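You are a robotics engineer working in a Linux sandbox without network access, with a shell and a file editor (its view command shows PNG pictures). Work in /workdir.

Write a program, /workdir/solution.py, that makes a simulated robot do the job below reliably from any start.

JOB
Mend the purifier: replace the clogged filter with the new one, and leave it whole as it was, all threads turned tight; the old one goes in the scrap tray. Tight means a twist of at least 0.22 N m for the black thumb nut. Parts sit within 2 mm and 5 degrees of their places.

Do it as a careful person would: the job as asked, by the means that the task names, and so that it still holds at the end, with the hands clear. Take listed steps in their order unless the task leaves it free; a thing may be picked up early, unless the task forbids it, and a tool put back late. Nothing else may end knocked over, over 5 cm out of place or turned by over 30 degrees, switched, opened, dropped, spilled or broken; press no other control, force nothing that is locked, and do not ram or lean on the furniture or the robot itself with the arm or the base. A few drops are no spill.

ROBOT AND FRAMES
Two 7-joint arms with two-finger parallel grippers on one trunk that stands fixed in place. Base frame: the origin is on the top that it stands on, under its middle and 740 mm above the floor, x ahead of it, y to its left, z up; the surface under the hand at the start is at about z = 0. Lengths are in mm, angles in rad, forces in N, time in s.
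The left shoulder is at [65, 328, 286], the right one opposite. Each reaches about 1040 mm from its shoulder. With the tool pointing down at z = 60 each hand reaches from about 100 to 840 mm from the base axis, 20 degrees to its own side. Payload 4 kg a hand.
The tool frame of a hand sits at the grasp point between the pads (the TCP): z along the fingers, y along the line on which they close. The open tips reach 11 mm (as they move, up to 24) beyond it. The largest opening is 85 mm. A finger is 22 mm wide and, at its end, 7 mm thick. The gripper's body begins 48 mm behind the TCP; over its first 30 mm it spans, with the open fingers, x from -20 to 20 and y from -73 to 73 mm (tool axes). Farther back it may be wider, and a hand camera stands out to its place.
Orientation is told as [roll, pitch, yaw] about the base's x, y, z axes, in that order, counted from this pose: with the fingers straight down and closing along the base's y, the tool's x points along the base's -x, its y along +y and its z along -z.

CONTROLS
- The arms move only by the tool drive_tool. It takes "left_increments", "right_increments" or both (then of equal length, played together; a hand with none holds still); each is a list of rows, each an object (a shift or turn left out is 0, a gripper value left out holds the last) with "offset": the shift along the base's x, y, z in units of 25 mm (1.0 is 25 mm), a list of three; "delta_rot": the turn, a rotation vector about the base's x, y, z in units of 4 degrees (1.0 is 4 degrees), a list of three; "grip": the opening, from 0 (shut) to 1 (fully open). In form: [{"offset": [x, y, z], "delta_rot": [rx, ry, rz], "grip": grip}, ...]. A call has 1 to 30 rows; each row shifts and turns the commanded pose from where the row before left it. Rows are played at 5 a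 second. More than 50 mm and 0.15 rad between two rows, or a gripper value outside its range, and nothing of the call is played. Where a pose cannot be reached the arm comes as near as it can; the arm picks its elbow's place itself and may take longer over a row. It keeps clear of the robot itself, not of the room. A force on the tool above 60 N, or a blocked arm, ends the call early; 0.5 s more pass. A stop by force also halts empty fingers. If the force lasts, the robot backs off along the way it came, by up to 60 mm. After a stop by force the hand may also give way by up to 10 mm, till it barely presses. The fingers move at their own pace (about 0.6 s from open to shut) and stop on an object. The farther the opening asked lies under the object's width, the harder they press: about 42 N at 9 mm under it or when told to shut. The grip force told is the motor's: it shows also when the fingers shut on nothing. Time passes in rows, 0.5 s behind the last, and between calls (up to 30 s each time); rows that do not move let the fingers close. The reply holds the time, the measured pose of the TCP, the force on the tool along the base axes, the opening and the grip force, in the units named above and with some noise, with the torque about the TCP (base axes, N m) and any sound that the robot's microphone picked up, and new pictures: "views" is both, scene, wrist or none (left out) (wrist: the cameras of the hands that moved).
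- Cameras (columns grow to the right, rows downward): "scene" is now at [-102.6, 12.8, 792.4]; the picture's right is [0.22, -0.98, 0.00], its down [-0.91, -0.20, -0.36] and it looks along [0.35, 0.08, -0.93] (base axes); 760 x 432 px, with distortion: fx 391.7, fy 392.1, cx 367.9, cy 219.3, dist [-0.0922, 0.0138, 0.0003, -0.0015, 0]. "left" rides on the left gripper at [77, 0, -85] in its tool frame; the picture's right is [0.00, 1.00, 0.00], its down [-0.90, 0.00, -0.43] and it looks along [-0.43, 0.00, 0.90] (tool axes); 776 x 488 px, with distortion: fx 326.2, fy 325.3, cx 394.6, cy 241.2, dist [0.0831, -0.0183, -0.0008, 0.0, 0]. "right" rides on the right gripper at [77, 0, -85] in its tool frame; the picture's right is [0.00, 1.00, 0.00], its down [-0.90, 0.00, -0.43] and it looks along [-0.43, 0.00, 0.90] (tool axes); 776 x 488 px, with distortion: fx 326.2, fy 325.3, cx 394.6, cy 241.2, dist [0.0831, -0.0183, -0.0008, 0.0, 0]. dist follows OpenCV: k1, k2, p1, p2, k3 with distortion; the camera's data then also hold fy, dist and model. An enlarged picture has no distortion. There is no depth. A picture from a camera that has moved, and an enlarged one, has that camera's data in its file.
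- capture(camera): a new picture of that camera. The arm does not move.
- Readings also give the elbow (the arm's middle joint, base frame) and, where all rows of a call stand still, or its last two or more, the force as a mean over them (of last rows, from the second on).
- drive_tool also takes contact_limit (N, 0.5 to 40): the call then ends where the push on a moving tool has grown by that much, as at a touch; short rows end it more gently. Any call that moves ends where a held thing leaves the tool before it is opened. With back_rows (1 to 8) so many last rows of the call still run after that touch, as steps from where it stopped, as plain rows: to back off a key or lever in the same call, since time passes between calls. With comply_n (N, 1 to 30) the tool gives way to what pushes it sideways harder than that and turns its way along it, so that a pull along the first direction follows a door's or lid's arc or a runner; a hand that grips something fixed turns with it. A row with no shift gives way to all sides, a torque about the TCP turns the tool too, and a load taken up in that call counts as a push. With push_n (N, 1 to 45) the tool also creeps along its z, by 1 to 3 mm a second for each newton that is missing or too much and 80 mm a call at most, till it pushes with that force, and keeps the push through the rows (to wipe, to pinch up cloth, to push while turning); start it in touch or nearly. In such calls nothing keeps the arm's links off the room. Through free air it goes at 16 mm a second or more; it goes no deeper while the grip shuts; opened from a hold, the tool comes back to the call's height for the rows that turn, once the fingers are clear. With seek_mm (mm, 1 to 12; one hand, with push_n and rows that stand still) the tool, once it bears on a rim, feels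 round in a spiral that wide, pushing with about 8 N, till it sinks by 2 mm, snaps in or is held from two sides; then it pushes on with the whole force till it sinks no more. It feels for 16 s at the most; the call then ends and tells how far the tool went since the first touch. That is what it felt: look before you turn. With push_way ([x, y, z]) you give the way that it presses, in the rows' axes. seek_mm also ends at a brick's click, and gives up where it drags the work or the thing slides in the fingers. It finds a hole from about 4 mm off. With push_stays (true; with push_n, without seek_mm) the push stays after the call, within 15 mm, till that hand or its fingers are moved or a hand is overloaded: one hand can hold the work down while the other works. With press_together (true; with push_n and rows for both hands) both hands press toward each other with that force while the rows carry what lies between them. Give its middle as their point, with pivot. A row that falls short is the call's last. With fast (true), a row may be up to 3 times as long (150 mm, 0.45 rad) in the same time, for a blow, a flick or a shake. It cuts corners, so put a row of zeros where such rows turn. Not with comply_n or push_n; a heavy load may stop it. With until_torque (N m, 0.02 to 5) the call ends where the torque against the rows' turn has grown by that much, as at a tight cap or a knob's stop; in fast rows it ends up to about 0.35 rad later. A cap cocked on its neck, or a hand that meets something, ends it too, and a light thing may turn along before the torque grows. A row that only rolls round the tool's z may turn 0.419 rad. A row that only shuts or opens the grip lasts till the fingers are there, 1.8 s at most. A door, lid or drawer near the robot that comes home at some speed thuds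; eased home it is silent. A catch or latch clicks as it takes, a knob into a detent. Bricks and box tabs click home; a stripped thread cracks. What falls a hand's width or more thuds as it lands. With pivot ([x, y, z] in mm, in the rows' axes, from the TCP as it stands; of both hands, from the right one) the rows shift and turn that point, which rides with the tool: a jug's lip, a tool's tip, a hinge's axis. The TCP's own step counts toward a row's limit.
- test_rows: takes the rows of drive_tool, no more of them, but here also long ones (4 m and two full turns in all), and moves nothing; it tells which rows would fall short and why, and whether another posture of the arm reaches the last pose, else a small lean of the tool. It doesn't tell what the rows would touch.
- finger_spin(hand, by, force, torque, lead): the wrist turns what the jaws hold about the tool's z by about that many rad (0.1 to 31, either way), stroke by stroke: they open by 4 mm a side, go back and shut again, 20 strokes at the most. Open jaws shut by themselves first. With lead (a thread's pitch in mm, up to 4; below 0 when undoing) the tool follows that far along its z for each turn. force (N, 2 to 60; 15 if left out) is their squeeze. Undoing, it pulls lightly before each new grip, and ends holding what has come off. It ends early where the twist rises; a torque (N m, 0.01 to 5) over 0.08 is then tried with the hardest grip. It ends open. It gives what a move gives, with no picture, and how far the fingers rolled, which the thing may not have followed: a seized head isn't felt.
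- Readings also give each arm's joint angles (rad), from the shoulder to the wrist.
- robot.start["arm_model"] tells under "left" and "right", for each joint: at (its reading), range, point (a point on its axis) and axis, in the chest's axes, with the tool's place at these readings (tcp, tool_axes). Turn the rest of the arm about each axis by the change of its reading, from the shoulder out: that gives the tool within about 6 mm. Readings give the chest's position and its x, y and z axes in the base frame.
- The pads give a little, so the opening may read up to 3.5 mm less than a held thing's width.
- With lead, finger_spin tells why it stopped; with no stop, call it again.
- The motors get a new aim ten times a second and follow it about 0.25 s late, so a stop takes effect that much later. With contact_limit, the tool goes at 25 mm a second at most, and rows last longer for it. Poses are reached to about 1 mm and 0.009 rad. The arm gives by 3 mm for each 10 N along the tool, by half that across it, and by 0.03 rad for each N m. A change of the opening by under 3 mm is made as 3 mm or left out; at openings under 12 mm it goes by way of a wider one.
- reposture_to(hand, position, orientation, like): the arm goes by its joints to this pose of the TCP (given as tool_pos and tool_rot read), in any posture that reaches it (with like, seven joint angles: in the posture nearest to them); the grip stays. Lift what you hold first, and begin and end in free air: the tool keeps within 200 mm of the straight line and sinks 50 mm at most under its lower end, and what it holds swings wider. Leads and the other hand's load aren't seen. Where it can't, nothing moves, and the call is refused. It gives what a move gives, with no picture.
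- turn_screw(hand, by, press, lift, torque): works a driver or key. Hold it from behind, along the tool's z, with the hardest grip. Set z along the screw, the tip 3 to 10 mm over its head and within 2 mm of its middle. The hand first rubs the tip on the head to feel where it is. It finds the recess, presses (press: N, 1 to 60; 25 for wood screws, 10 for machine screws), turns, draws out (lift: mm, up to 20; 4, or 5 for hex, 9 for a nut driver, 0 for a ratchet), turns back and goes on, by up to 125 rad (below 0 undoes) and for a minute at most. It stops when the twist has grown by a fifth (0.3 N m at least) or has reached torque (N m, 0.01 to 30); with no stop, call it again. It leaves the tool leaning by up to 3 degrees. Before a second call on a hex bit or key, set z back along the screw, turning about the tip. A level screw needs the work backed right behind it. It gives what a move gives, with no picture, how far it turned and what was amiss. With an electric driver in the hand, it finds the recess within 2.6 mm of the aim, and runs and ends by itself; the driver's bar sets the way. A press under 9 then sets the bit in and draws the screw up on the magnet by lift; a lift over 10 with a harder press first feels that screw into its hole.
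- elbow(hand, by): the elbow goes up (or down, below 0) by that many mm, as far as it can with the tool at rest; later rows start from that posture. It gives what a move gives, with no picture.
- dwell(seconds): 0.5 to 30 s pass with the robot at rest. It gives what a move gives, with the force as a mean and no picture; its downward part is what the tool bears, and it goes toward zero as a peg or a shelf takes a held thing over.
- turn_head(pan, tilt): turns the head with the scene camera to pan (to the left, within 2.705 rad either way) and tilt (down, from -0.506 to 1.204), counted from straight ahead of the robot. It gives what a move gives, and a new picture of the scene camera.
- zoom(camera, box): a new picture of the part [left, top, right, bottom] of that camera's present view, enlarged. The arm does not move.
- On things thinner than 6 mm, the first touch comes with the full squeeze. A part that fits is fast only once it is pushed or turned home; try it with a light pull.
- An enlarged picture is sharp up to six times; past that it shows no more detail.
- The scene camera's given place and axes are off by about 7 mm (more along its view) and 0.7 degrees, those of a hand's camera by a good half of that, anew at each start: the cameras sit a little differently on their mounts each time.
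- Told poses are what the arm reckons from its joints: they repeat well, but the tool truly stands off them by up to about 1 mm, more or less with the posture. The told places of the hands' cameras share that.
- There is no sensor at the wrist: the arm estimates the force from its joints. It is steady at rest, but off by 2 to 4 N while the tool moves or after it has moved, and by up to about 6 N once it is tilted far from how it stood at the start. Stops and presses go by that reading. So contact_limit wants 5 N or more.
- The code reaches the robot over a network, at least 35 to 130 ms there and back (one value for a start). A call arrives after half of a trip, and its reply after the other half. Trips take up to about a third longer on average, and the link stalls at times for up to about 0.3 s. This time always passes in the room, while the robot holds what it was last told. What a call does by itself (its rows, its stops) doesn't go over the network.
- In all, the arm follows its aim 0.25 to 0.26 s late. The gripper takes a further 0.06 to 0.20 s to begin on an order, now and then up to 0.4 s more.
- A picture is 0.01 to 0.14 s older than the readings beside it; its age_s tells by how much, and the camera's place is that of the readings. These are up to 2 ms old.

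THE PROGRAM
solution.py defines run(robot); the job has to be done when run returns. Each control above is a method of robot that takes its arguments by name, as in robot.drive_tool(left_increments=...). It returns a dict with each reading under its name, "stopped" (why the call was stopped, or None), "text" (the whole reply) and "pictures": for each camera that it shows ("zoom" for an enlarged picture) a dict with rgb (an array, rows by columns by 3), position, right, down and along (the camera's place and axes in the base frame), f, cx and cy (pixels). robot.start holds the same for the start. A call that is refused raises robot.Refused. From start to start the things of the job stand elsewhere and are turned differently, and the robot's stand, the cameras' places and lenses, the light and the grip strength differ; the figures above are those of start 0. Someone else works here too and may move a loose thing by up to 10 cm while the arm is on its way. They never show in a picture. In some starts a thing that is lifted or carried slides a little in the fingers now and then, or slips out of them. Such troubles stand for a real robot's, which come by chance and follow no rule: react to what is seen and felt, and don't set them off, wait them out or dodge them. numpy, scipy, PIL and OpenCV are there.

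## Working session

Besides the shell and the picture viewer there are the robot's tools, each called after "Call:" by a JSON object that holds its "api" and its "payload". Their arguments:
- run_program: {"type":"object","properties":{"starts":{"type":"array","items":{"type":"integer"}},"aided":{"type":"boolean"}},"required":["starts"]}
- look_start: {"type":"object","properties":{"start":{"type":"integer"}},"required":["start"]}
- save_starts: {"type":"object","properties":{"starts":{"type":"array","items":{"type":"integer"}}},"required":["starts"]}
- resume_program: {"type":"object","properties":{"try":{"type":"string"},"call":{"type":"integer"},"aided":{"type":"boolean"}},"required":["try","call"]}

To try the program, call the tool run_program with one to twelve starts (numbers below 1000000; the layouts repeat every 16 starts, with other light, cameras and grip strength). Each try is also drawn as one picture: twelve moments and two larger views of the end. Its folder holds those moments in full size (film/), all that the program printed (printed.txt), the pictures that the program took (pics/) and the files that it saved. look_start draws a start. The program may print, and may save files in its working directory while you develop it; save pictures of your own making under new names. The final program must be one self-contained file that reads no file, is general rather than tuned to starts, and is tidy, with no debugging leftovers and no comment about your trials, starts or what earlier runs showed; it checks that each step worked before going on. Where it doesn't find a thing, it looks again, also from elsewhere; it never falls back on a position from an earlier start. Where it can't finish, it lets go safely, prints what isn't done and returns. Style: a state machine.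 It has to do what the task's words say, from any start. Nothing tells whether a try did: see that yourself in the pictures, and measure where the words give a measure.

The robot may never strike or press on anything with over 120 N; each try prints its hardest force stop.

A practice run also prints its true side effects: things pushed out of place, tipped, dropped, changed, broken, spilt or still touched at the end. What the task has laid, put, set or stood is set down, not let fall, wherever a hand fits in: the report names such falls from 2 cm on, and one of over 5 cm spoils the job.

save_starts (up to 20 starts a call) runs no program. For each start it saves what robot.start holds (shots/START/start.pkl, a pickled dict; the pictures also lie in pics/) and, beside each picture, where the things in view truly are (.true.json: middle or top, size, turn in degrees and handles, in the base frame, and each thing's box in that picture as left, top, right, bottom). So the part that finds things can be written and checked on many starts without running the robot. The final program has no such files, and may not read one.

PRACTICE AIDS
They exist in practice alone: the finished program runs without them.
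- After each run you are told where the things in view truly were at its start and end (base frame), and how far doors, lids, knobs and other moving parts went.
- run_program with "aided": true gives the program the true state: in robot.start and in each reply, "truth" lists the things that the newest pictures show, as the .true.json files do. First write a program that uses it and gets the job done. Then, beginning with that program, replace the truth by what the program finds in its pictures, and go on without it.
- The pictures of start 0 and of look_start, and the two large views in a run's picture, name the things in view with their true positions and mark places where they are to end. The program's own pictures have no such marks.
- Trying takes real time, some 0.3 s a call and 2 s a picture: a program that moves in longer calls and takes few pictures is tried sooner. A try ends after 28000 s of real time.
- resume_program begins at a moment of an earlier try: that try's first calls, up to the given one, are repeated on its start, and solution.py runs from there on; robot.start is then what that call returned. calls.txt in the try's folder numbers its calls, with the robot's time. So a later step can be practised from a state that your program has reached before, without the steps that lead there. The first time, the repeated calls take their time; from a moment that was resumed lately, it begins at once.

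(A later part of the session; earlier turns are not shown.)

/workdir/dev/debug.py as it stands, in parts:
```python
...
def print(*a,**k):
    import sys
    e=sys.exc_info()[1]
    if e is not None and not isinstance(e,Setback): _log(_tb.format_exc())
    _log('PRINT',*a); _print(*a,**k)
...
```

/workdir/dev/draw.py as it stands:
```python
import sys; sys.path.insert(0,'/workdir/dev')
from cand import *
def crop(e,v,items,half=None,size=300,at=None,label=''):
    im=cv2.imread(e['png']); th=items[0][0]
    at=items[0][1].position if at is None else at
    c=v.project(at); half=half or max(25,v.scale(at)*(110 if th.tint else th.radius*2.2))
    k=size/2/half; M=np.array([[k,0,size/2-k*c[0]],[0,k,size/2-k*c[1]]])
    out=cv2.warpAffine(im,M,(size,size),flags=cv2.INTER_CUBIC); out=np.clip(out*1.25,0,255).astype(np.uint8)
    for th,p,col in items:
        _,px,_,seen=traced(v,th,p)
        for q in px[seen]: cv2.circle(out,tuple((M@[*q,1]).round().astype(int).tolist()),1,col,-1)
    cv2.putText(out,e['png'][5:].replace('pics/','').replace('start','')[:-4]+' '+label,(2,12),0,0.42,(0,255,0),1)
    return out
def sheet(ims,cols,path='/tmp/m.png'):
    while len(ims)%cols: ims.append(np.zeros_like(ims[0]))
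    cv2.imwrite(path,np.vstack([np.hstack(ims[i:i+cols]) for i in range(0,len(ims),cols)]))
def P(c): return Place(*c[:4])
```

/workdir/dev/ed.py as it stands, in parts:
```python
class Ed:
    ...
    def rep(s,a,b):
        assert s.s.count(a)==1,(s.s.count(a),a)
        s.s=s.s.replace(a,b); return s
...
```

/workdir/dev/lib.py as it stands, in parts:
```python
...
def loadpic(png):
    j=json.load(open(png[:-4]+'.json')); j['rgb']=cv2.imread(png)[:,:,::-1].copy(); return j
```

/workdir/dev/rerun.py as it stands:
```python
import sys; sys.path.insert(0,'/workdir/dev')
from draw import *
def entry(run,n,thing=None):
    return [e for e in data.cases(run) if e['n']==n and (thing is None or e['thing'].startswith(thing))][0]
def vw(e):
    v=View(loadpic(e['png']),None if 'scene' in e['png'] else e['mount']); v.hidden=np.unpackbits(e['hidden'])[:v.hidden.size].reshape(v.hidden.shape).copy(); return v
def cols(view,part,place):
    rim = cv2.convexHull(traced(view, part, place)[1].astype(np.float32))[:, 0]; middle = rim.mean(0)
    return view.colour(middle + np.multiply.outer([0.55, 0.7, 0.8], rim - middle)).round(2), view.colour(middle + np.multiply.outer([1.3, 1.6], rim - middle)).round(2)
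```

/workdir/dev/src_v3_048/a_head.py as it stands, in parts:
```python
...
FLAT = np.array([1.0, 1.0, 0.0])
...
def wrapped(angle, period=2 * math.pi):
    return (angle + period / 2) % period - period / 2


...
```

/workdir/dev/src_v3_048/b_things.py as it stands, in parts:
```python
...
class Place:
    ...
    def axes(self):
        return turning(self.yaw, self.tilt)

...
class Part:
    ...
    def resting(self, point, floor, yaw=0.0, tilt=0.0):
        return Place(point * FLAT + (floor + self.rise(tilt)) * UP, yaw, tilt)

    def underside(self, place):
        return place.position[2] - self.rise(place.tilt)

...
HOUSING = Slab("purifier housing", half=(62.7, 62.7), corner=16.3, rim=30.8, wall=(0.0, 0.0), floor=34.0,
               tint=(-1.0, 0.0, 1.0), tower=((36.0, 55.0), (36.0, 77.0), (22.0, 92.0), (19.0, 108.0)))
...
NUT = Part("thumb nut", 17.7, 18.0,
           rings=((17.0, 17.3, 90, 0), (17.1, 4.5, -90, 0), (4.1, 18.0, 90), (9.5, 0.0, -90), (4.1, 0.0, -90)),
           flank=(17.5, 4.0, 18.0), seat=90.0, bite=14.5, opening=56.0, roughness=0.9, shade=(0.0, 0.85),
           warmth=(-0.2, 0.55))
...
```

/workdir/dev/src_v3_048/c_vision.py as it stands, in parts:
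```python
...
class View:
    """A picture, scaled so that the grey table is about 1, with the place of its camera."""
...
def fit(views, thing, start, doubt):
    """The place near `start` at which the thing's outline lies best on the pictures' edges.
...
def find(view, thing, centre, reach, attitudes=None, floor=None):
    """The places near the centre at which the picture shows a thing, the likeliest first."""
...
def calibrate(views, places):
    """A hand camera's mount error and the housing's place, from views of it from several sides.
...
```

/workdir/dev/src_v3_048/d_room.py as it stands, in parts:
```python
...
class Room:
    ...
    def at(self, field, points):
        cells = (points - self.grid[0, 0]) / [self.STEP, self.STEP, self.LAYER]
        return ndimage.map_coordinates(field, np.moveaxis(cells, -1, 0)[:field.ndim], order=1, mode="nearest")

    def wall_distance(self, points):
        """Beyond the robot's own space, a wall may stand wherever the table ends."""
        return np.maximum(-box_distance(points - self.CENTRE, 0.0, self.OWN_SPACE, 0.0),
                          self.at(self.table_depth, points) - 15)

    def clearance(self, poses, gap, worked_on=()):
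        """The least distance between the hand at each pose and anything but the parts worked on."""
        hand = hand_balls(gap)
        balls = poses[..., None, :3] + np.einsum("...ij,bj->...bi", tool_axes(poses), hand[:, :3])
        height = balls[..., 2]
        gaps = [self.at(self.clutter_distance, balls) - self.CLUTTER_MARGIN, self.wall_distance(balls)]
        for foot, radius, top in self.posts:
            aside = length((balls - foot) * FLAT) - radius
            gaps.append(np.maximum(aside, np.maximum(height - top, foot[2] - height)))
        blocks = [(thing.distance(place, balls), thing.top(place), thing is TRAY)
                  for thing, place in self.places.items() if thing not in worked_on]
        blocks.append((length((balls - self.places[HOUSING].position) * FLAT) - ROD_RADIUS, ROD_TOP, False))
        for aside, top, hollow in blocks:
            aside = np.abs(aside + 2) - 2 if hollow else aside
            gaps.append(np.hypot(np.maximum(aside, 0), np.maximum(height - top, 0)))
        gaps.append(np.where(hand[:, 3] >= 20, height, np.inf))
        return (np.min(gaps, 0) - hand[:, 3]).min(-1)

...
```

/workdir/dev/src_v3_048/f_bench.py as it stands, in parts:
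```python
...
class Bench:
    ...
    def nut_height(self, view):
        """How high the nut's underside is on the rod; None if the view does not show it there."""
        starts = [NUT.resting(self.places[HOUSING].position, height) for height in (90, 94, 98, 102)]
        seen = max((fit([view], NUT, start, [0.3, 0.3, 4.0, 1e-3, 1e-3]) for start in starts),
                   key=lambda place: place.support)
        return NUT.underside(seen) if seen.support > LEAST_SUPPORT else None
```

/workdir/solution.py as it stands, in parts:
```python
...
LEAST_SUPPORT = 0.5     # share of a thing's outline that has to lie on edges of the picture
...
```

View /tmp/m.png

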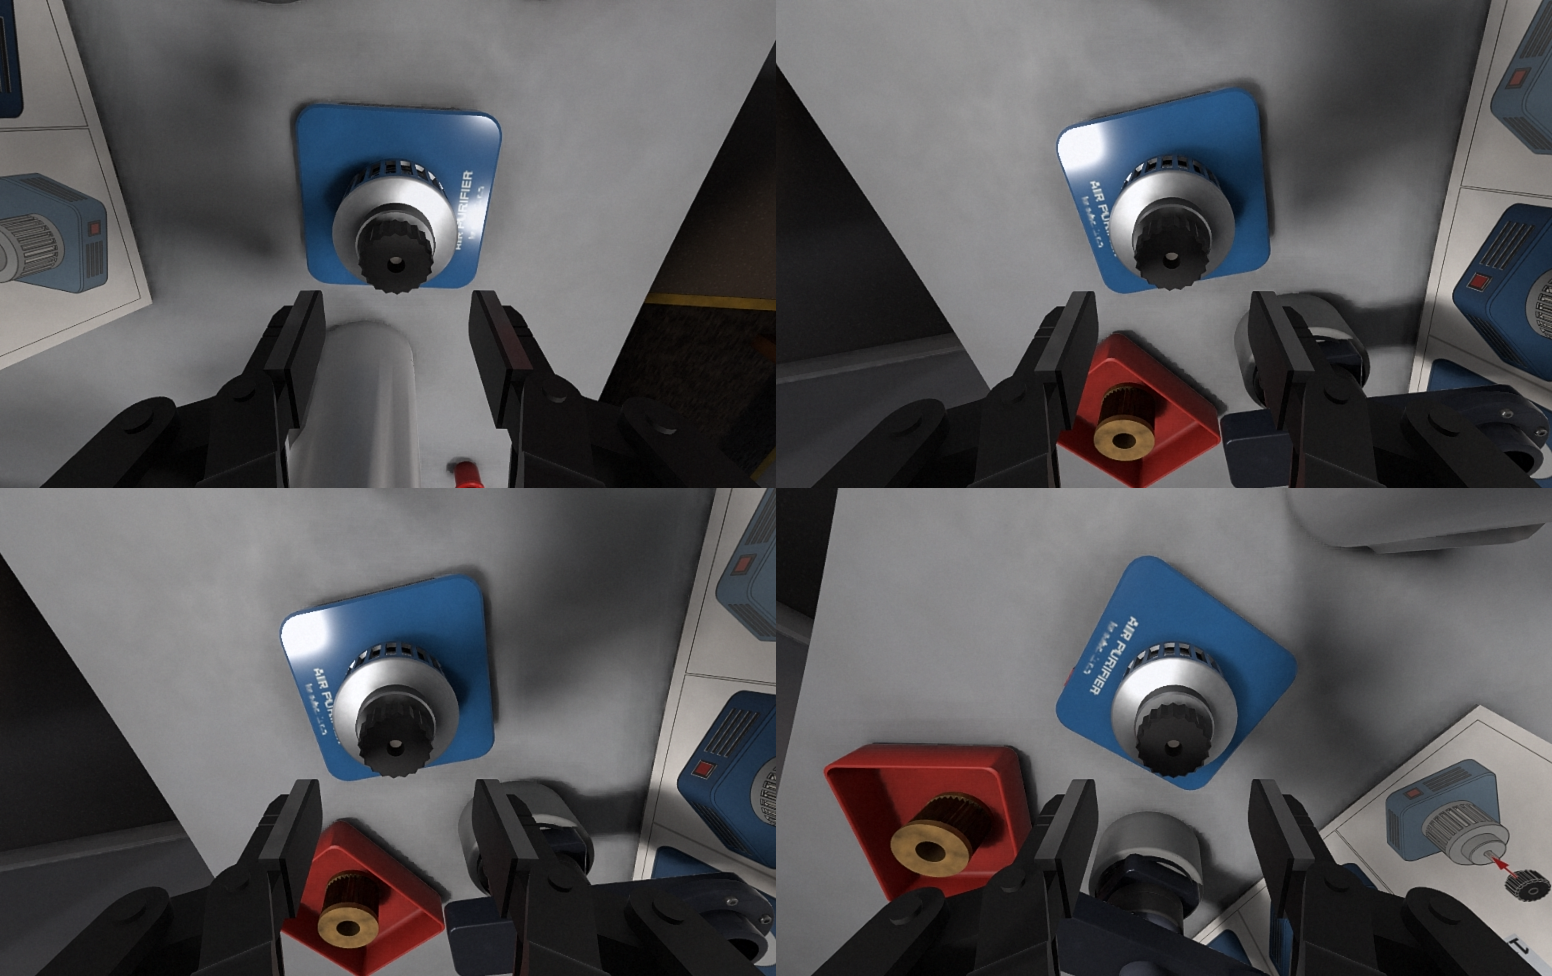

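```bash
cd /workdir; cat > /tmp/nh.py <<'EOF'
import sys; sys.path.insert(0,'/workdir/dev')
from rerun import *
import glob, os
def hand_pics(d):
    ps=sorted(p for p in glob.glob(d+'/pics/*.png') if 'scene' not in p and not os.path.basename(p).startswith('000'))
    return ps
def mount_for(ps):
    views,places=[],[]
    for p in ps[:5]:
        v=View(loadpic(p)); c=v.origin+v.axes[:,2]*(v.origin[2]/-v.axes[2,2])
        for f in find(v,HOUSING,c*FLAT,130)[:1]:
            pl=fit([v],HOUSING,f,[8.,8.,8.,.3,1e-3])
            if places: pl.yaw=places[0].yaw+wrapped(pl.yaw-places[0].yaw,math.pi/2)
            views.append(v); places.append(pl)
    return calibrate(views,places)
if __name__=='__main__':
  for d in sys.argv[1:]:
    ps=hand_pics(d); side=ps[-1].split('_')[-1]; ps=[p for p in ps if p.endswith(side)]
    mount,H,w=mount_for(ps); out=[]
    for p in ps[-7:]:
        v=View(loadpic(p),mount); f=find(v,HOUSING,H.position,16)
        if not f: continue
        starts=[NUT.resting(f[0].position,h) for h in (90,94,98,102)]
        s=max((fit([v],NUT,st,[.3,.3,4.,1e-3,1e-3]) for st in starts),key=lambda q:q.support)
        out.append(f"{os.path.basename(p)[:3]}:{s.support:.2f}/{NUT.underside(s):.1f}")
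    print(d[5:],' '.join(out),flush=True)
EOF
python /tmp/nh.py runs/049_start* runs/046_start*
```

```text
049_start508 199:0.14/91.2 204:0.72/96.6 207:0.74/96.0 224:0.70/89.2 227:0.77/89.0 248:0.74/89.4
049_start525 185:0.00/90.0 196:0.18/101.7 201:0.87/97.1 205:0.75/97.9 221:0.85/89.5 226:0.79/89.8 261:0.76/89.8
049_start542 238:0.56/89.6 258:0.49/89.3 259:0.55/90.2 266:0.83/89.7 271:0.69/90.5 277:0.78/89.8 293:0.69/90.1
049_start559 241:0.14/87.8 249:0.68/97.4 255:0.71/98.1 285:0.69/91.5 288:0.70/90.8 318:0.72/91.1
049_start576 202:0.07/92.4 208:0.69/97.5 211:0.75/96.9 231:0.69/90.1 234:0.69/89.6 269:0.64/89.4
049_start593 204:0.19/100.3 209:0.82/96.6 213:0.75/97.1 232:0.63/89.3 237:0.70/90.0 258:0.80/89.0
049_start610 701:0.00/90.0 711:0.17/90.3 716:0.81/97.8 722:0.76/97.6 747:0.70/89.8 750:0.71/89.8 782:0.70/89.7
049_start627 219:0.22/96.1 225:0.85/97.7 229:0.80/98.0 253:0.76/90.4 256:0.73/90.1 291:0.71/90.1
049_start644 202:0.13/88.0 208:0.83/96.4 212:0.87/96.6 234:0.78/89.6 237:0.84/89.9 259:0.78/89.2
049_start661 190:0.00/90.0 200:0.18/94.8 207:0.75/97.7 212:0.93/97.6 236:0.79/90.1 239:0.79/90.2 274:0.79/90.2
049_start678 422:0.05/94.6 429:0.73/96.7 432:0.84/96.0 457:0.66/89.6 462:0.64/89.1 506:0.65/89.1
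049_start695 201:0.20/97.9 210:0.85/96.9 214:0.75/97.3 232:0.77/90.0 235:0.71/89.8 259:0.74/89.8
046_start304 210:0.27/91.3 216:0.83/96.5 220:0.72/97.7 241:0.74/89.8 244:0.75/89.8 263:0.68/89.9
046_start321 231:0.23/88.6 240:0.82/96.1 244:0.80/96.0 259:0.71/89.0 264:0.86/89.4 285:0.84/89.5
046_start338 196:0.18/102.8 202:0.80/96.2 206:0.69/97.0 225:0.79/89.0 229:0.77/89.4 278:0.71/89.3
046_start355 204:0.18/97.0 211:0.76/96.7 215:0.80/97.4 235:0.79/89.1 238:0.80/89.8 258:0.82/89.7
046_start372 207:0.22/89.7 215:0.83/96.2 218:0.77/96.2 239:0.67/89.7 245:0.66/89.5 266:0.66/89.8
046_start389 185:0.00/90.0 194:0.14/87.4 200:0.71/97.1 204:0.87/96.8 224:0.66/89.5 230:0.81/89.7 271:0.75/89.7
046_start406 226:0.25/101.5 232:0.73/96.7 235:0.86/97.5 253:0.78/89.9 256:0.74/89.9 278:0.74/89.9
046_start423 218:0.20/92.7 224:0.85/97.1 229:0.80/97.5 247:0.80/90.5 251:0.74/90.5 276:0.75/90.0
046_start440 219:0.19/103.4 224:0.76/96.5 228:0.79/96.1 254:0.70/88.7 257:0.68/89.2 292:0.78/88.6
046_start457 206:0.27/87.3 211:0.74/96.3 214:0.76/96.2 235:0.73/89.3 241:0.80/89.8 263:0.74/89.5
046_start474 211:0.25/89.9 216:0.85/97.1 221:0.72/97.0 242:0.71/90.0 248:0.76/90.0 273:0.64/89.7
046_start491 769:0.00/90.0 779:0.00/90.0 782:0.41/84.3 793:0.00/90.0 796:0.09/101.2 804:0.09/90.9
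```

```bash
cd /workdir; python - <<'EOF'
import sys; sys.path.insert(0,'/workdir/dev')
from ed import Ed
with Ed('src/f_bench.py') as e:
    e.rep('''        return NUT.underside(seen) if seen.support > LEAST_SUPPORT else None''',
          '''        return NUT.underside(seen) if seen.support > 0.8 * LEAST_SUPPORT else None  # it is dark on dark there''')
with Ed('src/d_room.py') as e:
    e.rep('''        gaps = [self.at(self.clutter_distance, balls) - self.CLUTTER_MARGIN, self.wall_distance(balls)]
''','''        margin = np.where(hand[:, 3] > 12, 1, -1) * self.CLUTTER_MARGIN     # the fingertips may go right up to it
        gaps = [self.at(self.clutter_distance, balls) - margin, self.wall_distance(balls)]
''')
EOF
awk 'length>115' src/*.py; dev/build.sh final; cp solution.py dev/solution_050.py; cat dev/x_drop.py; cat dev/debug.py; cat runs/048_start*/printed.txt | grep -i "not done\|mended"
```

```text
1856 solution.py

# ---- practice only: let the load fall at random moments, to exercise the recovery
import random as _rnd
_DROPS=Counter(); _P=[0.3]; _STATE=[None]
_call0=Arm.call
def _call1(s,control,**k):
    rows=k.get(s.side+'_increments')
    if rows and s.load and len(rows)>3 and len(k)==1 and not _DROPS[_M[0].step_due(),s.load.part.name] and _rnd.random()<_P[0]:
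        i=_rnd.randrange(len(rows)-1); rows[i]['grip']=min(1,(2*s.load.part.radius+25)/85); _DROPS[_M[0].step_due(),s.load.part.name]+=1
        _log('DROP',s.load.part.name,'row',i,'of',len(rows),'from',_n(np.round(s.aim)))
    return _call0(s,control,**k)
Arm.call=_call1
def _setup(m): _rnd.seed(int(m.robot.start['pictures']['scene']['rgb'].sum())+_SEED)
_SEED=7


# ======================= development wrapper (not part of the final program)
import pickle as _pk, time as _time, traceback as _tb
_LOG=open('log.txt','w'); _DATA=[]; _Q=[]; _M=[None]
_NAMES={HOUSING:'blue purifier housing',TRAY:'scrap tray',NUT:'black thumb nut',GUARD:'steel filter guard',OLD_FILTER:'clogged filter',NEW_FILTER:'new filter'}
_SH={'blue purifier housing':'H','black thumb nut':'N','steel filter guard':'G','clogged filter':'O','new filter':'F','scrap tray':'T'}
def _log(*a): _print(*a,file=_LOG,flush=True)
_print=print
def print(*a,**k):
    import sys
    e=sys.exc_info()[1]
    if e is not None and not isinstance(e,Setback): _log(_tb.format_exc())
    _log('PRINT',*a); _print(*a,**k)
def _n(v): return '['+' '.join(f'{x:g}' for x in np.round(v,2))+']'
class _Spy:
    def __init__(s,r): s._r=r; s.start=r.start; s.Refused=r.Refused; s.n=0; s.truth={}; s.side='right'
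    def __getattr__(s,name):
        def f(**k):
            try: rep=getattr(s._r,name)(**k)
            except s.Refused as e: _log('REFUSED',name,e); raise
            s.n+=1
            a={x:(f'{len(v)}r' if x.endswith('increments') else v) for x,v in k.items() if x not in('hand','like','orientation','position')}
            s.side=side=k.get('hand') or ('left' if 'left_increments' in k else 'right' if 'right_increments' in k else s.side)
            if name=='test_rows': _log(s.n,'  test',rep['text'][:130].replace('\n',' ') if 'fall short' in rep['text'] else 'ok')
            elif name in('capture','zoom','turn_head'):
                s.truth={t['name']:t for t in rep.get('truth') or []}
                _log(s.n,name[:4],' '.join(f"{_SH[n]}{_n(t['centre'][:2])}z{t['foot_top_z'][0]:.0f}y{t['yaw']:.0f}"+(f"TILT{t['tilt']}" if t['tilt'] else '') for n,t in s.truth.items() if n in _SH))
            else:
                g=lambda x:rep[side+'_'+x]
                _Q.append((s.n,name,side,g('joint angles'),g('elbow'),g('tool_pos'),g('tool_rot'),rep['stopped']))
                _log(s.n,f"t{rep['time_s']:.0f}",name[:6],side[0],' '.join(f'{x}={v}' for x,v in a.items()).replace(side+'_increments=',''),_n(g('tool_pos')),_n(g('tool_rot')),'F',_n(g('contact_force')),'Mz',g('moment')[2],'gap',g('finger_gap'),'q7',round(g('joint angles')[6],1),'E',_n(np.round(g('elbow'))),rep.get('fingers rolled',''),('STOP '+rep['stopped'][:150]) if rep['stopped'] else '',('SOUND '+rep['text'][rep['text'].index('sound'):][:60]) if 'sound' in rep['text'] else '')
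            return rep
        return f
_find=find
def find(view,thing,centre,reach,*a,**k):
    t0=_time.time(); P=_find(view,thing,centre,reach,*a,**k); t=_M[0].robot.truth.get(_NAMES[thing]); p=P[0] if P else None
    err=None if (p is None or t is None) else _n(np.round(p.position-np.array(t['centre'])*(FLAT if thing.tint else 1),1))
    _log('   FIND',thing.name,f'r{reach:.0f}','none' if p is None else f'{_n(np.round(p.position,1))} yaw {math.degrees(p.yaw):.0f} tilt {math.degrees(p.tilt):.0f} sup {p.support:.2f} n{len(P)}','err',err,f'{_time.time()-t0:.1f}s')
    _DATA.append(dict(n=_M[0].robot.n,thing=thing.name,centre=np.array(centre),reach=reach,truth=t,all=_M[0].robot.truth,mount=_M[0].arm.mount,hidden=np.packbits(view.hidden),cam=view.told_origin))
    return P
_cal=calibrate
def calibrate(v,p):
    r=_cal(v,p); _log('   CAL',np.round(r[0][:3],1),np.round(np.degrees(r[0][3:]),2),np.round(r[1].position,1),round(r[2],2)); return r
_cl=Arm.check_load
def _check_load(s,view):
    a=(s.load.middle.copy(),s.load.slant); _cl(s,view); t=_M[0].robot.truth.get(_NAMES[s.load.part])
    _log('   LOAD',s.load.part.name,'CHANGED '+_n(s.load.middle-a[0])+f' {s.load.slant-a[1]:.2f}' if (s.load.middle!=a[0]).any() else '','err',t and _n(np.round(s.load.place(s.pose).position-t['centre'],1)),t and t['tilt'])
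Arm.check_load=_check_load
def _traced(cls,name):
    f=getattr(cls,name)
    def g(s,*a,**k):
        r=f(s,*a,**k); _log('   RES',name,r if r is None else round(float(r),2)); return r
    setattr(cls,name,g)
_traced(Bench,'nut_height'); _traced(Worker,'lower'); _traced(Bench,'observe')
def _wrap(name):
    f=getattr(Mender,name)
    def g(s): _log('=====',name,[p.name for p in s.bench.stack]); return f(s)
    setattr(Mender,name,g)
for _s in State:
    if _s is not State.DONE: _wrap(_s.name.lower())
def _setup(m): pass
def run(robot):
    m=_M[0]=Mender(_Spy(robot))
    try: _setup(m); m.run()
    except Exception: _log(_tb.format_exc()); _print(_tb.format_exc()[-700:])
    _pk.dump(_DATA,open('finds.pkl','wb')); _pk.dump(_Q,open('joints.pkl','wb'))
    if m.room is not None: _pk.dump(dict(grid=m.room.grid[0,0],bare=m.room.bare_depth.astype('f2'),clutter=m.room.clutter_distance[...,0].astype('f2')),open('room.pkl','wb'))
_mo=Bench.make_out
def _make_out(s,views,thing,centre):
    t0=_time.time(); p=_mo(s,views,thing,centre); t=_M[0].robot.truth.get(_NAMES[thing])
    _log('   MAKEOUT',thing.name,_n(np.round(centre)),'none' if p is None else f'{_n(np.round(p.position,1))} yaw {math.degrees(p.yaw):.0f} tilt {math.degrees(p.tilt):.0f} sup {p.support:.2f}','truth',t and (t['centre'],t['tilt']),f'{_time.time()-t0:.1f}s')
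    _DATA.append(dict(n=_M[0].robot.n,thing=thing.name,centre=np.array(centre),reach=-1,truth=t,all=_M[0].robot.truth,mount=_M[0].arm.mount,hidden=np.packbits(views[1].hidden),cam=views[1].told_origin,hidden0=np.packbits(views[0].hidden),cam0=views[0].told_origin))
    return p
Bench.make_out=_make_out
_nw=Room.news
def _news(s,v,p):
    r=_nw(s,v,p); _log('   NEWS',[_n(np.round(x[:2])) for x in r]); return r
Room.news=_news
Not done: put the thumb nut back; run the thumb nut down its thread; turn the thumb nut tight
The purifier is mended.
Not done: put the thumb nut back; run the thumb nut down its thread; turn the thumb nut tight
The purifier is mended.
The purifier is mended.
Not done: put the clogged filter in the scrap tray; put the new filter on; put the guard back; put the thumb nut back; run the thumb nut down its thread; turn the thumb nut tight
The purifier is mended.
The purifier is mended.
```

Call:
{"api": "run_program", "payload": {"starts": [712,729,746,763,780,797,814,831,848,865,882,899]}}

```text
start 712: the program ran to its end; ended at 719 s after 249 calls; force stops 0; side effects: none; picture: runs/050_start712/film.png
truly, at the start (base frame, mm): blue purifier housing middle [149.0, 144.0, 51.0], turned -88.0 degrees; new filter middle [271.0, 244.0, 20.0], turned 75.0 degrees; steel filter guard middle [149.0, 144.0, 62.0], turned -88.0 degrees; black thumb nut middle [149.0, 144.0, 99.0], turned -88.0 degrees; clogged filter middle [149.0, 144.0, 54.0], turned -88.0 degrees; scrap top [134.0, -131.0, 4.0], turned -86.0 degrees; leaflet middle [396.0, -51.0, 133.0], turned -82.0 degrees; leaflet middle [467.0, 720.0, 133.0], turned -90.0 degrees; small white push button middle [303.0, 480.0, 18.0], turned -90.0 degrees; blue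 push button middle [228.0, 515.0, 18.0], turned -90.0 degrees; yellow push button middle [228.0, 445.0, 18.0], turned -90.0 degrees; scrap tray middle [134.0, -131.0, 18.0], turned -86.0 degrees
truly, at the end (base frame, mm): blue purifier housing middle [147.0, 144.0, 51.0], turned -88.0 degrees; new filter middle [148.0, 144.0, 54.0], turned 76.0 degrees; steel filter guard middle [148.0, 145.0, 62.0], turned -88.0 degrees; black thumb nut middle [147.0, 144.0, 99.0], turned 55.0 degrees; clogged filter middle [133.0, -131.0, 24.0], turned 3.0 degrees; scrap top [134.0, -131.0, 4.0], turned -86.0 degrees; leaflet middle [396.0, -51.0, 133.0], turned -82.0 degrees; scrap tray middle [134.0, -131.0, 18.0], turned -86.0 degrees; yellow push button middle [228.0, 445.0, 18.0], turned -90.0 degrees; small white push button middle [303.0, 480.0, 18.0], turned -90.0 degrees
The thumb nut took a twist of about 0.53 N m.
The purifier is mended.

start 729: the program ran to its end; ended at 833 s after 315 calls; force stops 0; side effects: none; picture: runs/050_start729/film.png
truly, at the start (base frame, mm): blue purifier housing middle [212.0, 95.0, 51.0], turned -96.0 degrees; new filter middle [83.0, 226.0, 20.0], turned 76.0 degrees; steel filter guard middle [212.0, 95.0, 62.0], turned -96.0 degrees; black thumb nut middle [212.0, 95.0, 99.0], turned -96.0 degrees; clogged filter middle [212.0, 95.0, 54.0], turned -96.0 degrees; scrap top [146.0, -150.0, 4.0], turned -112.0 degrees; leaflet middle [426.0, -55.0, 133.0], turned -99.0 degrees; small white push button middle [303.0, 480.0, 18.0], turned -90.0 degrees; leaflet middle [467.0, 720.0, 133.0], turned -90.0 degrees; scrap tray middle [146.0, -150.0, 18.0], turned -112.0 degrees; yellow push button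 middle [228.0, 445.0, 18.0], turned -90.0 degrees; blue push button middle [228.0, 515.0, 18.0], turned -90.0 degrees
truly, at the end (base frame, mm): blue purifier housing middle [208.0, 98.0, 51.0], turned -99.0 degrees; new filter middle [208.0, 98.0, 54.0], turned 74.0 degrees; steel filter guard middle [209.0, 98.0, 62.0], turned -122.0 degrees; black thumb nut middle [208.0, 98.0, 99.0], turned 120.0 degrees; clogged filter middle [146.0, -150.0, 24.0], turned -96.0 degrees; scrap top [146.0, -150.0, 4.0], turned -112.0 degrees; leaflet middle [426.0, -55.0, 133.0], turned -99.0 degrees; scrap tray middle [146.0, -150.0, 18.0], turned -112.0 degrees; yellow push button middle [228.0, 445.0, 18.0], turned -90.0 degrees
Setback while trying to put the guard back: the filter guard has slipped out of the fingers
Setback while trying to put the thumb nut back: the thumb nut has slipped out of the fingers
The thumb nut took a twist of about 0.52 N m.
The purifier is mended.

start 746: the program ran to its end; ended at 789 s after 288 calls; force stops 0; side effects: none; picture: runs/050_start746/film.png
truly, at the start (base frame, mm): blue purifier housing middle [178.0, -104.0, 51.0], turned 69.0 degrees; new filter middle [183.0, -265.0, 20.0], turned 94.0 degrees; steel filter guard middle [178.0, -104.0, 62.0], turned 69.0 degrees; black thumb nut middle [178.0, -104.0, 99.0], turned 69.0 degrees; clogged filter middle [178.0, -104.0, 54.0], turned 69.0 degrees; scrap top [11.0, -148.0, 4.0], turned 83.0 degrees; red push button middle [102.0, -565.0, 18.0], turned 90.0 degrees
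truly, at the end (base frame, mm): blue purifier housing middle [179.0, -100.0, 51.0], turned 62.0 degrees; new filter middle [178.0, -100.0, 54.0], turned 87.0 degrees; steel filter guard middle [179.0, -100.0, 62.0], turned -96.0 degrees; black thumb nut middle [179.0, -100.0, 99.0], turned 25.0 degrees; clogged filter middle [12.0, -148.0, 24.0], turned -135.0 degrees; scrap top [11.0, -148.0, 4.0], turned 83.0 degrees; scrap tray middle [11.0, -148.0, 18.0], turned 83.0 degrees; leaflet middle [-190.0, -142.0, 133.0], turned 96.0 degrees
Setback while trying to take the guard off: the filter guard has slipped out of the fingers
The thumb nut took a twist of about 0.47 N m.
The purifier is mended.

start 763: the program ran to its end; ended at 708 s after 247 calls; force stops 0; side effects: none; picture: runs/050_start763/film.png
truly, at the start (base frame, mm): blue purifier housing middle [181.0, 37.0, 51.0], turned -88.0 degrees; new filter middle [63.0, 115.0, 20.0], turned -10.0 degrees; steel filter guard middle [181.0, 37.0, 62.0], turned -88.0 degrees; black thumb nut middle [181.0, 37.0, 99.0], turned -88.0 degrees; scrap top [239.0, -166.0, 4.0], turned -74.0 degrees; leaflet middle [469.0, 135.0, 133.0], turned -94.0 degrees; scrap tray middle [239.0, -166.0, 18.0], turned -74.0 degrees; small white push button middle [303.0, 480.0, 18.0], turned -90.0 degrees; yellow push button middle [228.0, 445.0, 18.0], turned -90.0 degrees
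truly, at the end (base frame, mm): blue purifier housing middle [178.0, 38.0, 51.0], turned -90.0 degrees; steel filter guard middle [179.0, 38.0, 62.0], turned -91.0 degrees; black thumb nut middle [178.0, 38.0, 99.0], turned -141.0 degrees; clogged filter middle [240.0, -167.0, 24.0], turned -88.0 degrees; scrap top [239.0, -166.0, 4.0], turned -74.0 degrees; scrap tray middle [239.0, -166.0, 18.0], turned -74.0 degrees; leaflet middle [469.0, 135.0, 133.0], turned -94.0 degrees
The thumb nut took a twist of about 0.48 N m.
The purifier is mended.

start 780: the program ran to its end; ended at 718 s after 225 calls; force stops 0; side effects: none; picture: runs/050_start780/film.png
truly, at the start (base frame, mm): blue purifier housing middle [170.0, 53.0, 51.0], turned -43.0 degrees; new filter middle [170.0, 216.0, 20.0], turned 176.0 degrees; steel filter guard middle [170.0, 53.0, 62.0], turned -43.0 degrees; black thumb nut middle [170.0, 53.0, 99.0], turned -43.0 degrees; scrap top [126.0, -172.0, 4.0], turned -112.0 degrees; leaflet middle [372.0, -61.0, 133.0], turned -90.0 degrees; small white push button middle [303.0, 480.0, 18.0], turned -90.0 degrees; leaflet middle [466.0, 720.0, 133.0], turned -90.0 degrees; yellow push button middle [228.0, 445.0, 18.0], turned -90.0 degrees; scrap tray middle [126.0, -172.0, 18.0], turned -112.0 degrees; blue push button middle [228.0, 515.0, 18.0], turned -90.0 degrees
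truly, at the end (base frame, mm): blue purifier housing middle [171.0, 53.0, 51.0], turned -44.0 degrees; steel filter guard middle [171.0, 53.0, 62.0], turned -44.0 degrees; black thumb nut middle [171.0, 53.0, 99.0], turned 93.0 degrees; clogged filter middle [125.0, -172.0, 24.0], turned 1.0 degrees; scrap top [126.0, -172.0, 4.0], turned -112.0 degrees; leaflet middle [372.0, -61.0, 133.0], turned -90.0 degrees; scrap tray middle [126.0, -172.0, 18.0], turned -112.0 degrees
The thumb nut took a twist of about 0.48 N m.
The purifier is mended.

start 797: the program ran to its end; ended at 696 s after 254 calls; force stops 0; side effects: none; picture: runs/050_start797/film.png
truly, at the start (base frame, mm): blue purifier housing middle [159.0, -130.0, 51.0], turned 100.0 degrees; new filter middle [6.0, -201.0, 20.0], turned -140.0 degrees; steel filter guard middle [159.0, -130.0, 62.0], turned 100.0 degrees; black thumb nut middle [159.0, -130.0, 99.0], turned 100.0 degrees; scrap top [93.0, 137.0, 4.0], turned 87.0 degrees
truly, at the end (base frame, mm): blue purifier housing middle [158.0, -131.0, 51.0], turned 99.0 degrees; new filter middle [157.0, -131.0, 54.0], turned -140.0 degrees; steel filter guard middle [158.0, -131.0, 62.0], turned 99.0 degrees; black thumb nut middle [158.0, -131.0, 99.0], turned 61.0 degrees; clogged filter middle [94.0, 138.0, 24.0], turned 85.0 degrees; scrap top [93.0, 137.0, 4.0], turned 87.0 degrees; scrap tray middle [93.0, 137.0, 18.0], turned 87.0 degrees; leaflet middle [-182.0, -189.0, 133.0], turned 82.0 degrees
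The thumb nut took a twist of about 0.54 N m.
The purifier is mended.

start 814: the program ran to its end; ended at 694 s after 239 calls; force stops 0; side effects: none; picture: runs/050_start814/film.png
truly, at the start (base frame, mm): blue purifier housing middle [77.0, -160.0, 51.0], turned 90.0 degrees; new filter middle [160.0, -322.0, 20.0], turned -120.0 degrees; steel filter guard middle [77.0, -160.0, 62.0], turned 90.0 degrees; black thumb nut middle [77.0, -160.0, 99.0], turned 90.0 degrees; scrap top [166.0, 52.0, 4.0], turned 122.0 degrees
truly, at the end (base frame, mm): blue purifier housing middle [74.0, -160.0, 51.0], turned 89.0 degrees; new filter middle [74.0, -160.0, 54.0], turned -120.0 degrees; steel filter guard middle [74.0, -161.0, 62.0], turned 90.0 degrees; black thumb nut middle [74.0, -160.0, 99.0], turned 33.0 degrees; clogged filter middle [165.0, 52.0, 24.0], turned 90.0 degrees; scrap top [166.0, 52.0, 4.0], turned 122.0 degrees; scrap tray middle [166.0, 52.0, 18.0], turned 122.0 degrees; leaflet middle [-210.0, -56.0, 133.0], turned 88.0 degrees; yellow push button middle [22.0, -495.0, 18.0], turned 90.0 degrees
The thumb nut took a twist of about 0.51 N m.
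The purifier is mended.

start 831: the program ran to its end; ended at 1102 s after 243 calls; force stops 0; side effects: none; picture: runs/050_start831/film.png
truly, at the start (base frame, mm): blue purifier housing middle [72.0, 187.0, 51.0], turned -111.0 degrees; new filter middle [228.0, 146.0, 20.0], turned -20.0 degrees; steel filter guard middle [72.0, 187.0, 62.0], turned -111.0 degrees; black thumb nut middle [72.0, 187.0, 99.0], turned -111.0 degrees; scrap top [137.0, -24.0, 4.0], turned 82.0 degrees; leaflet middle [461.0, 107.0, 133.0], turned -110.0 degrees; small white push button middle [303.0, 480.0, 18.0], turned -90.0 degrees; leaflet middle [466.0, 720.0, 133.0], turned -90.0 degrees; blue push button middle [228.0, 515.0, 18.0], turned -90.0 degrees; yellow push button middle [228.0, 445.0, 18.0], turned -90.0 degrees; wooden controller case middle [178.0, 720.0, 29.0], turned -90.0 degrees
truly, at the end (base frame, mm): blue purifier housing middle [74.0, 192.0, 51.0], turned -112.0 degrees; new filter middle [74.0, 191.0, 54.0], turned -21.0 degrees; steel filter guard middle [74.0, 191.0, 62.0], turned -112.0 degrees; black thumb nut middle [74.0, 192.0, 99.0], turned -73.0 degrees; clogged filter middle [138.0, -24.0, 24.0], turned -111.0 degrees; scrap top [137.0, -24.0, 4.0], turned 82.0 degrees; scrap tray middle [137.0, -24.0, 18.0], turned 82.0 degrees; red push button middle [68.0, 445.0, 18.0], turned -90.0 degrees; blue push button middle [148.0, 445.0, 18.0], turned -90.0 degrees; yellow push button middle [228.0, 445.0, 18.0], turned -90.0 degrees; yellow push button middle [68.0, 515.0, 18.0], turned -90.0 degrees; red push button middle [148.0, 515.0, 18.0], turned -90.0 degrees; leaflet middle [461.0, 107.0, 133.0],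 turned -110.0 degrees; blue push button middle [228.0, 515.0, 18.0], turned -90.0 degrees; small white push button middle [303.0, 480.0, 18.0], turned -90.0 degrees
The thumb nut took a twist of about 0.50 N m.
The purifier is mended.

start 848: the program ran to its end; ended at 679 s after 228 calls; force stops 0; side effects: none; picture: runs/050_start848/film.png
truly, at the start (base frame, mm): blue purifier housing middle [230.0, 61.0, 51.0], turned -73.0 degrees; new filter middle [209.0, 206.0, 20.0], turned 58.0 degrees; steel filter guard middle [230.0, 61.0, 62.0], turned -73.0 degrees; black thumb nut middle [230.0, 61.0, 99.0], turned -73.0 degrees; clogged filter middle [230.0, 61.0, 54.0], turned -73.0 degrees; scrap top [225.0, -160.0, 4.0], turned -54.0 degrees; leaflet middle [462.0, -80.0, 133.0], turned -82.0 degrees; scrap tray middle [225.0, -160.0, 18.0], turned -54.0 degrees; small white push button middle [303.0, 480.0, 18.0], turned -90.0 degrees; yellow push button middle [228.0, 445.0, 18.0], turned -90.0 degrees
truly, at the end (base frame, mm): blue purifier housing middle [231.0, 62.0, 51.0], turned -72.0 degrees; new filter middle [231.0, 61.0, 54.0], turned 58.0 degrees; steel filter guard middle [231.0, 62.0, 62.0], turned -72.0 degrees; black thumb nut middle [231.0, 62.0, 99.0], turned -114.0 degrees; clogged filter middle [226.0, -160.0, 24.0], turned -73.0 degrees; scrap top [226.0, -160.0, 4.0], turned -54.0 degrees; leaflet middle [462.0, -80.0, 133.0], turned -82.0 degrees; scrap tray middle [226.0, -160.0, 18.0], turned -54.0 degrees
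The thumb nut took a twist of about 0.53 N m.
The purifier is mended.

start 865: the program ran to its end; ended at 703 s after 236 calls; force stops 0; side effects: none; picture: runs/050_start865/film.png
truly, at the start (base frame, mm): blue purifier housing middle [182.0, 70.0, 51.0], turned -107.0 degrees; new filter middle [86.0, 211.0, 20.0], turned -39.0 degrees; steel filter guard middle [182.0, 70.0, 62.0], turned -107.0 degrees; black thumb nut middle [182.0, 70.0, 99.0], turned -107.0 degrees; scrap top [151.0, -155.0, 4.0], turned -107.0 degrees; leaflet middle [453.0, 84.0, 133.0], turned -74.0 degrees; small white push button middle [303.0, 530.0, 18.0], turned -90.0 degrees; leaflet middle [466.0, 770.0, 133.0], turned -90.0 degrees; yellow push button middle [228.0, 495.0, 18.0], turned -90.0 degrees; blue push button middle [228.0, 565.0, 18.0], turned -90.0 degrees; scrap tray middle [151.0, -155.0, 18.0], turned -107.0 degrees
truly, at the end (base frame, mm): blue purifier housing middle [183.0, 69.0, 51.0], turned -107.0 degrees; new filter middle [183.0, 70.0, 54.0], turned -39.0 degrees; steel filter guard middle [183.0, 70.0, 62.0], turned -107.0 degrees; black thumb nut middle [183.0, 69.0, 99.0], turned 169.0 degrees; clogged filter middle [151.0, -156.0, 24.0], turned -106.0 degrees; scrap top [151.0, -155.0, 4.0], turned -107.0 degrees; leaflet middle [453.0, 84.0, 133.0], turned -74.0 degrees; scrap tray middle [151.0, -155.0, 18.0], turned -107.0 degrees
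The thumb nut took a twist of about 0.49 N m.
The purifier is mended.

start 882: the program ran to its end; ended at 702 s after 243 calls; force stops 0; side effects: none; picture: runs/050_start882/film.png
truly, at the start (base frame, mm): blue purifier housing middle [184.0, 72.0, 51.0], turned -76.0 degrees; new filter middle [235.0, 265.0, 20.0], turned -33.0 degrees; steel filter guard middle [184.0, 72.0, 62.0], turned -76.0 degrees; black thumb nut middle [184.0, 72.0, 99.0], turned -76.0 degrees; clogged filter middle [184.0, 72.0, 54.0], turned -76.0 degrees; scrap top [152.0, -122.0, 4.0], turned -62.0 degrees; leaflet middle [467.0, 30.0, 133.0], turned -92.0 degrees; small white push button middle [303.0, 530.0, 18.0], turned -90.0 degrees; yellow push button middle [228.0, 495.0, 18.0], turned -90.0 degrees; blue push button middle [228.0, 565.0, 18.0], turned -90.0 degrees; scrap tray middle [152.0, -122.0, 18.0], turned -62.0 degrees; leaflet middle [467.0, 770.0, 133.0], turned -90.0 degrees
truly, at the end (base frame, mm): blue purifier housing middle [185.0, 72.0, 51.0], turned -76.0 degrees; new filter middle [185.0, 72.0, 54.0], turned -33.0 degrees; steel filter guard middle [185.0, 72.0, 62.0], turned -76.0 degrees; black thumb nut middle [185.0, 72.0, 99.0], turned 77.0 degrees; clogged filter middle [153.0, -122.0, 24.0], turned -76.0 degrees; scrap top [152.0, -122.0, 4.0], turned -62.0 degrees; scrap tray middle [152.0, -122.0, 18.0], turned -62.0 degrees; leaflet middle [467.0, 30.0, 133.0], turned -92.0 degrees
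The thumb nut took a twist of about 0.50 N m.
The purifier is mended.

start 899: the program ran to its end; ended at 754 s after 267 calls; force stops 0; side effects: none; picture: runs/050_start899/film.png
truly, at the start (base frame, mm): blue purifier housing middle [160.0, 16.0, 51.0], turned -97.0 degrees; new filter middle [59.0, 190.0, 20.0], turned 125.0 degrees; steel filter guard middle [160.0, 16.0, 62.0], turned -97.0 degrees; black thumb nut middle [160.0, 16.0, 99.0], turned -97.0 degrees; clogged filter middle [160.0, 16.0, 54.0], turned -97.0 degrees; scrap top [203.0, -193.0, 4.0], turned -84.0 degrees; leaflet middle [413.0, 155.0, 133.0], turned -103.0 degrees; scrap tray middle [203.0, -193.0, 18.0], turned -84.0 degrees
truly, at the end (base frame, mm): blue purifier housing middle [160.0, 17.0, 51.0], turned -98.0 degrees; new filter middle [160.0, 17.0, 54.0], turned 125.0 degrees; steel filter guard middle [160.0, 18.0, 62.0], turned 59.0 degrees; black thumb nut middle [160.0, 17.0, 99.0], turned -148.0 degrees; clogged filter middle [202.0, -194.0, 24.0], turned -94.0 degrees; scrap top [203.0, -193.0, 4.0], turned -84.0 degrees; scrap tray middle [203.0, -193.0, 18.0], turned -84.0 degrees; leaflet middle [413.0, 155.0, 133.0], turned -103.0 degrees
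Setback while trying to take the guard off: the filter guard has slipped out of the fingers
The thumb nut took a twist of about 0.49 N m.
The purifier is mended.
```

```bash
cd /workdir; for d in runs/048_start*; do echo "== $d"; grep -c DROP $d/log.txt; tail -n 6 $d/printed.txt | cut -c1-170; done
```

```text
== runs/048_start225
2
Setback while trying to put the thumb nut back: no way for the right hand to [309.0, 172.0, 14.0]
Setback while trying to put the thumb nut back: no way for the left hand to [309.0, 172.0, 14.0]
Setback while trying to put the thumb nut back: no way for the right hand to [309.0, 172.0, 14.0]
Setback while trying to put the thumb nut back: no way for the left hand to [309.0, 172.0, 14.0]
Setback while trying to put the thumb nut back: no way for the right hand to [309.0, 172.0, 14.0]
Not done: put the thumb nut back; run the thumb nut down its thread; turn the thumb nut tight
== runs/048_start227
4
Setback while trying to undo the thumb nut: the thumb nut has slipped out of the fingers
Setback while trying to take the guard off: the filter guard has slipped out of the fingers
Setback while trying to put the guard back: the filter guard has slipped out of the fingers
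Setback while trying to put the thumb nut back: the thumb nut has slipped out of the fingers
The thumb nut took a twist of about 0.47 N m.
The purifier is mended.
== runs/048_start228
4
Setback while trying to put the thumb nut back: the thumb nut is not in sight
Setback while trying to put the thumb nut back: the thumb nut is not in sight
Setback while trying to put the thumb nut back: no way for the right hand to [109.0, 158.0, 18.0]
Setback while trying to put the thumb nut back: no way for the left hand to [109.0, 158.0, 18.0]
Setback while trying to put the thumb nut back: no way for the right hand to [109.0, 158.0, 18.0]
Not done: put the thumb nut back; run the thumb nut down its thread; turn the thumb nut tight
== runs/048_start232
3
Setback while trying to take the guard off: the filter guard has slipped out of the fingers
Setback while trying to put the clogged filter in the scrap tray: the clogged filter has slipped out of the fingers
Setback while trying to put the new filter on: the new filter has slipped out of the fingers
The thumb nut took a twist of about 0.56 N m.
The purifier is mended.
== runs/048_start234
5
Setback while trying to put the thumb nut back: the thumb nut is not in sight
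Setback while trying to find what is missing: the left hand did not arrive (stopped in row 4 (left hand): the arm was blocked (upper arm on something outside); the comman
Setback while trying to put the thumb nut back: the thumb nut has slipped out of the fingers
Setback while trying to put the thumb nut back: the thumb nut has slipped out of the fingers
The thumb nut took a twist of about 0.50 N m.
The purifier is mended.
== runs/048_start237
2
Setback while trying to put the clogged filter in the scrap tray: no way for the right hand to [158.0, -26.0, 28.0]
Setback while trying to put the clogged filter in the scrap tray: no way for the left hand to [158.0, -26.0, 28.0]
Setback while trying to put the clogged filter in the scrap tray: no way for the right hand to [158.0, -26.0, 28.0]
Setback while trying to put the clogged filter in the scrap tray: no way for the left hand to [158.0, -26.0, 28.0]
Setback while trying to put the clogged filter in the scrap tray: no way for the right hand to [158.0, -26.0, 28.0]
Not done: put the clogged filter in the scrap tray; put the new filter on; put the guard back; put the thumb nut back; run the thumb nut down its thread; turn the thumb n
== runs/048_start238
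3
Setback while trying to put the clogged filter in the scrap tray: the clogged filter has slipped out of the fingers
Setback while trying to put the guard back: the filter guard has slipped out of the fingers
Setback while trying to put the thumb nut back: the thumb nut has slipped out of the fingers
The thumb nut took a twist of about 0.47 N m.
The purifier is mended.
== runs/048_start239
5
Setback while trying to find what is missing: the right hand has not found the filter guard
Setback while trying to move a stray part out of the way: the filter guard is not in sight
Setback while trying to put the thumb nut back: the thumb nut has slipped out of the fingers
Setback while trying to run the thumb nut down its thread: no way for the left hand to [75.0, 189.0, 107.0]
The thumb nut took a twist of about 0.54 N m.
The purifier is mended.
```

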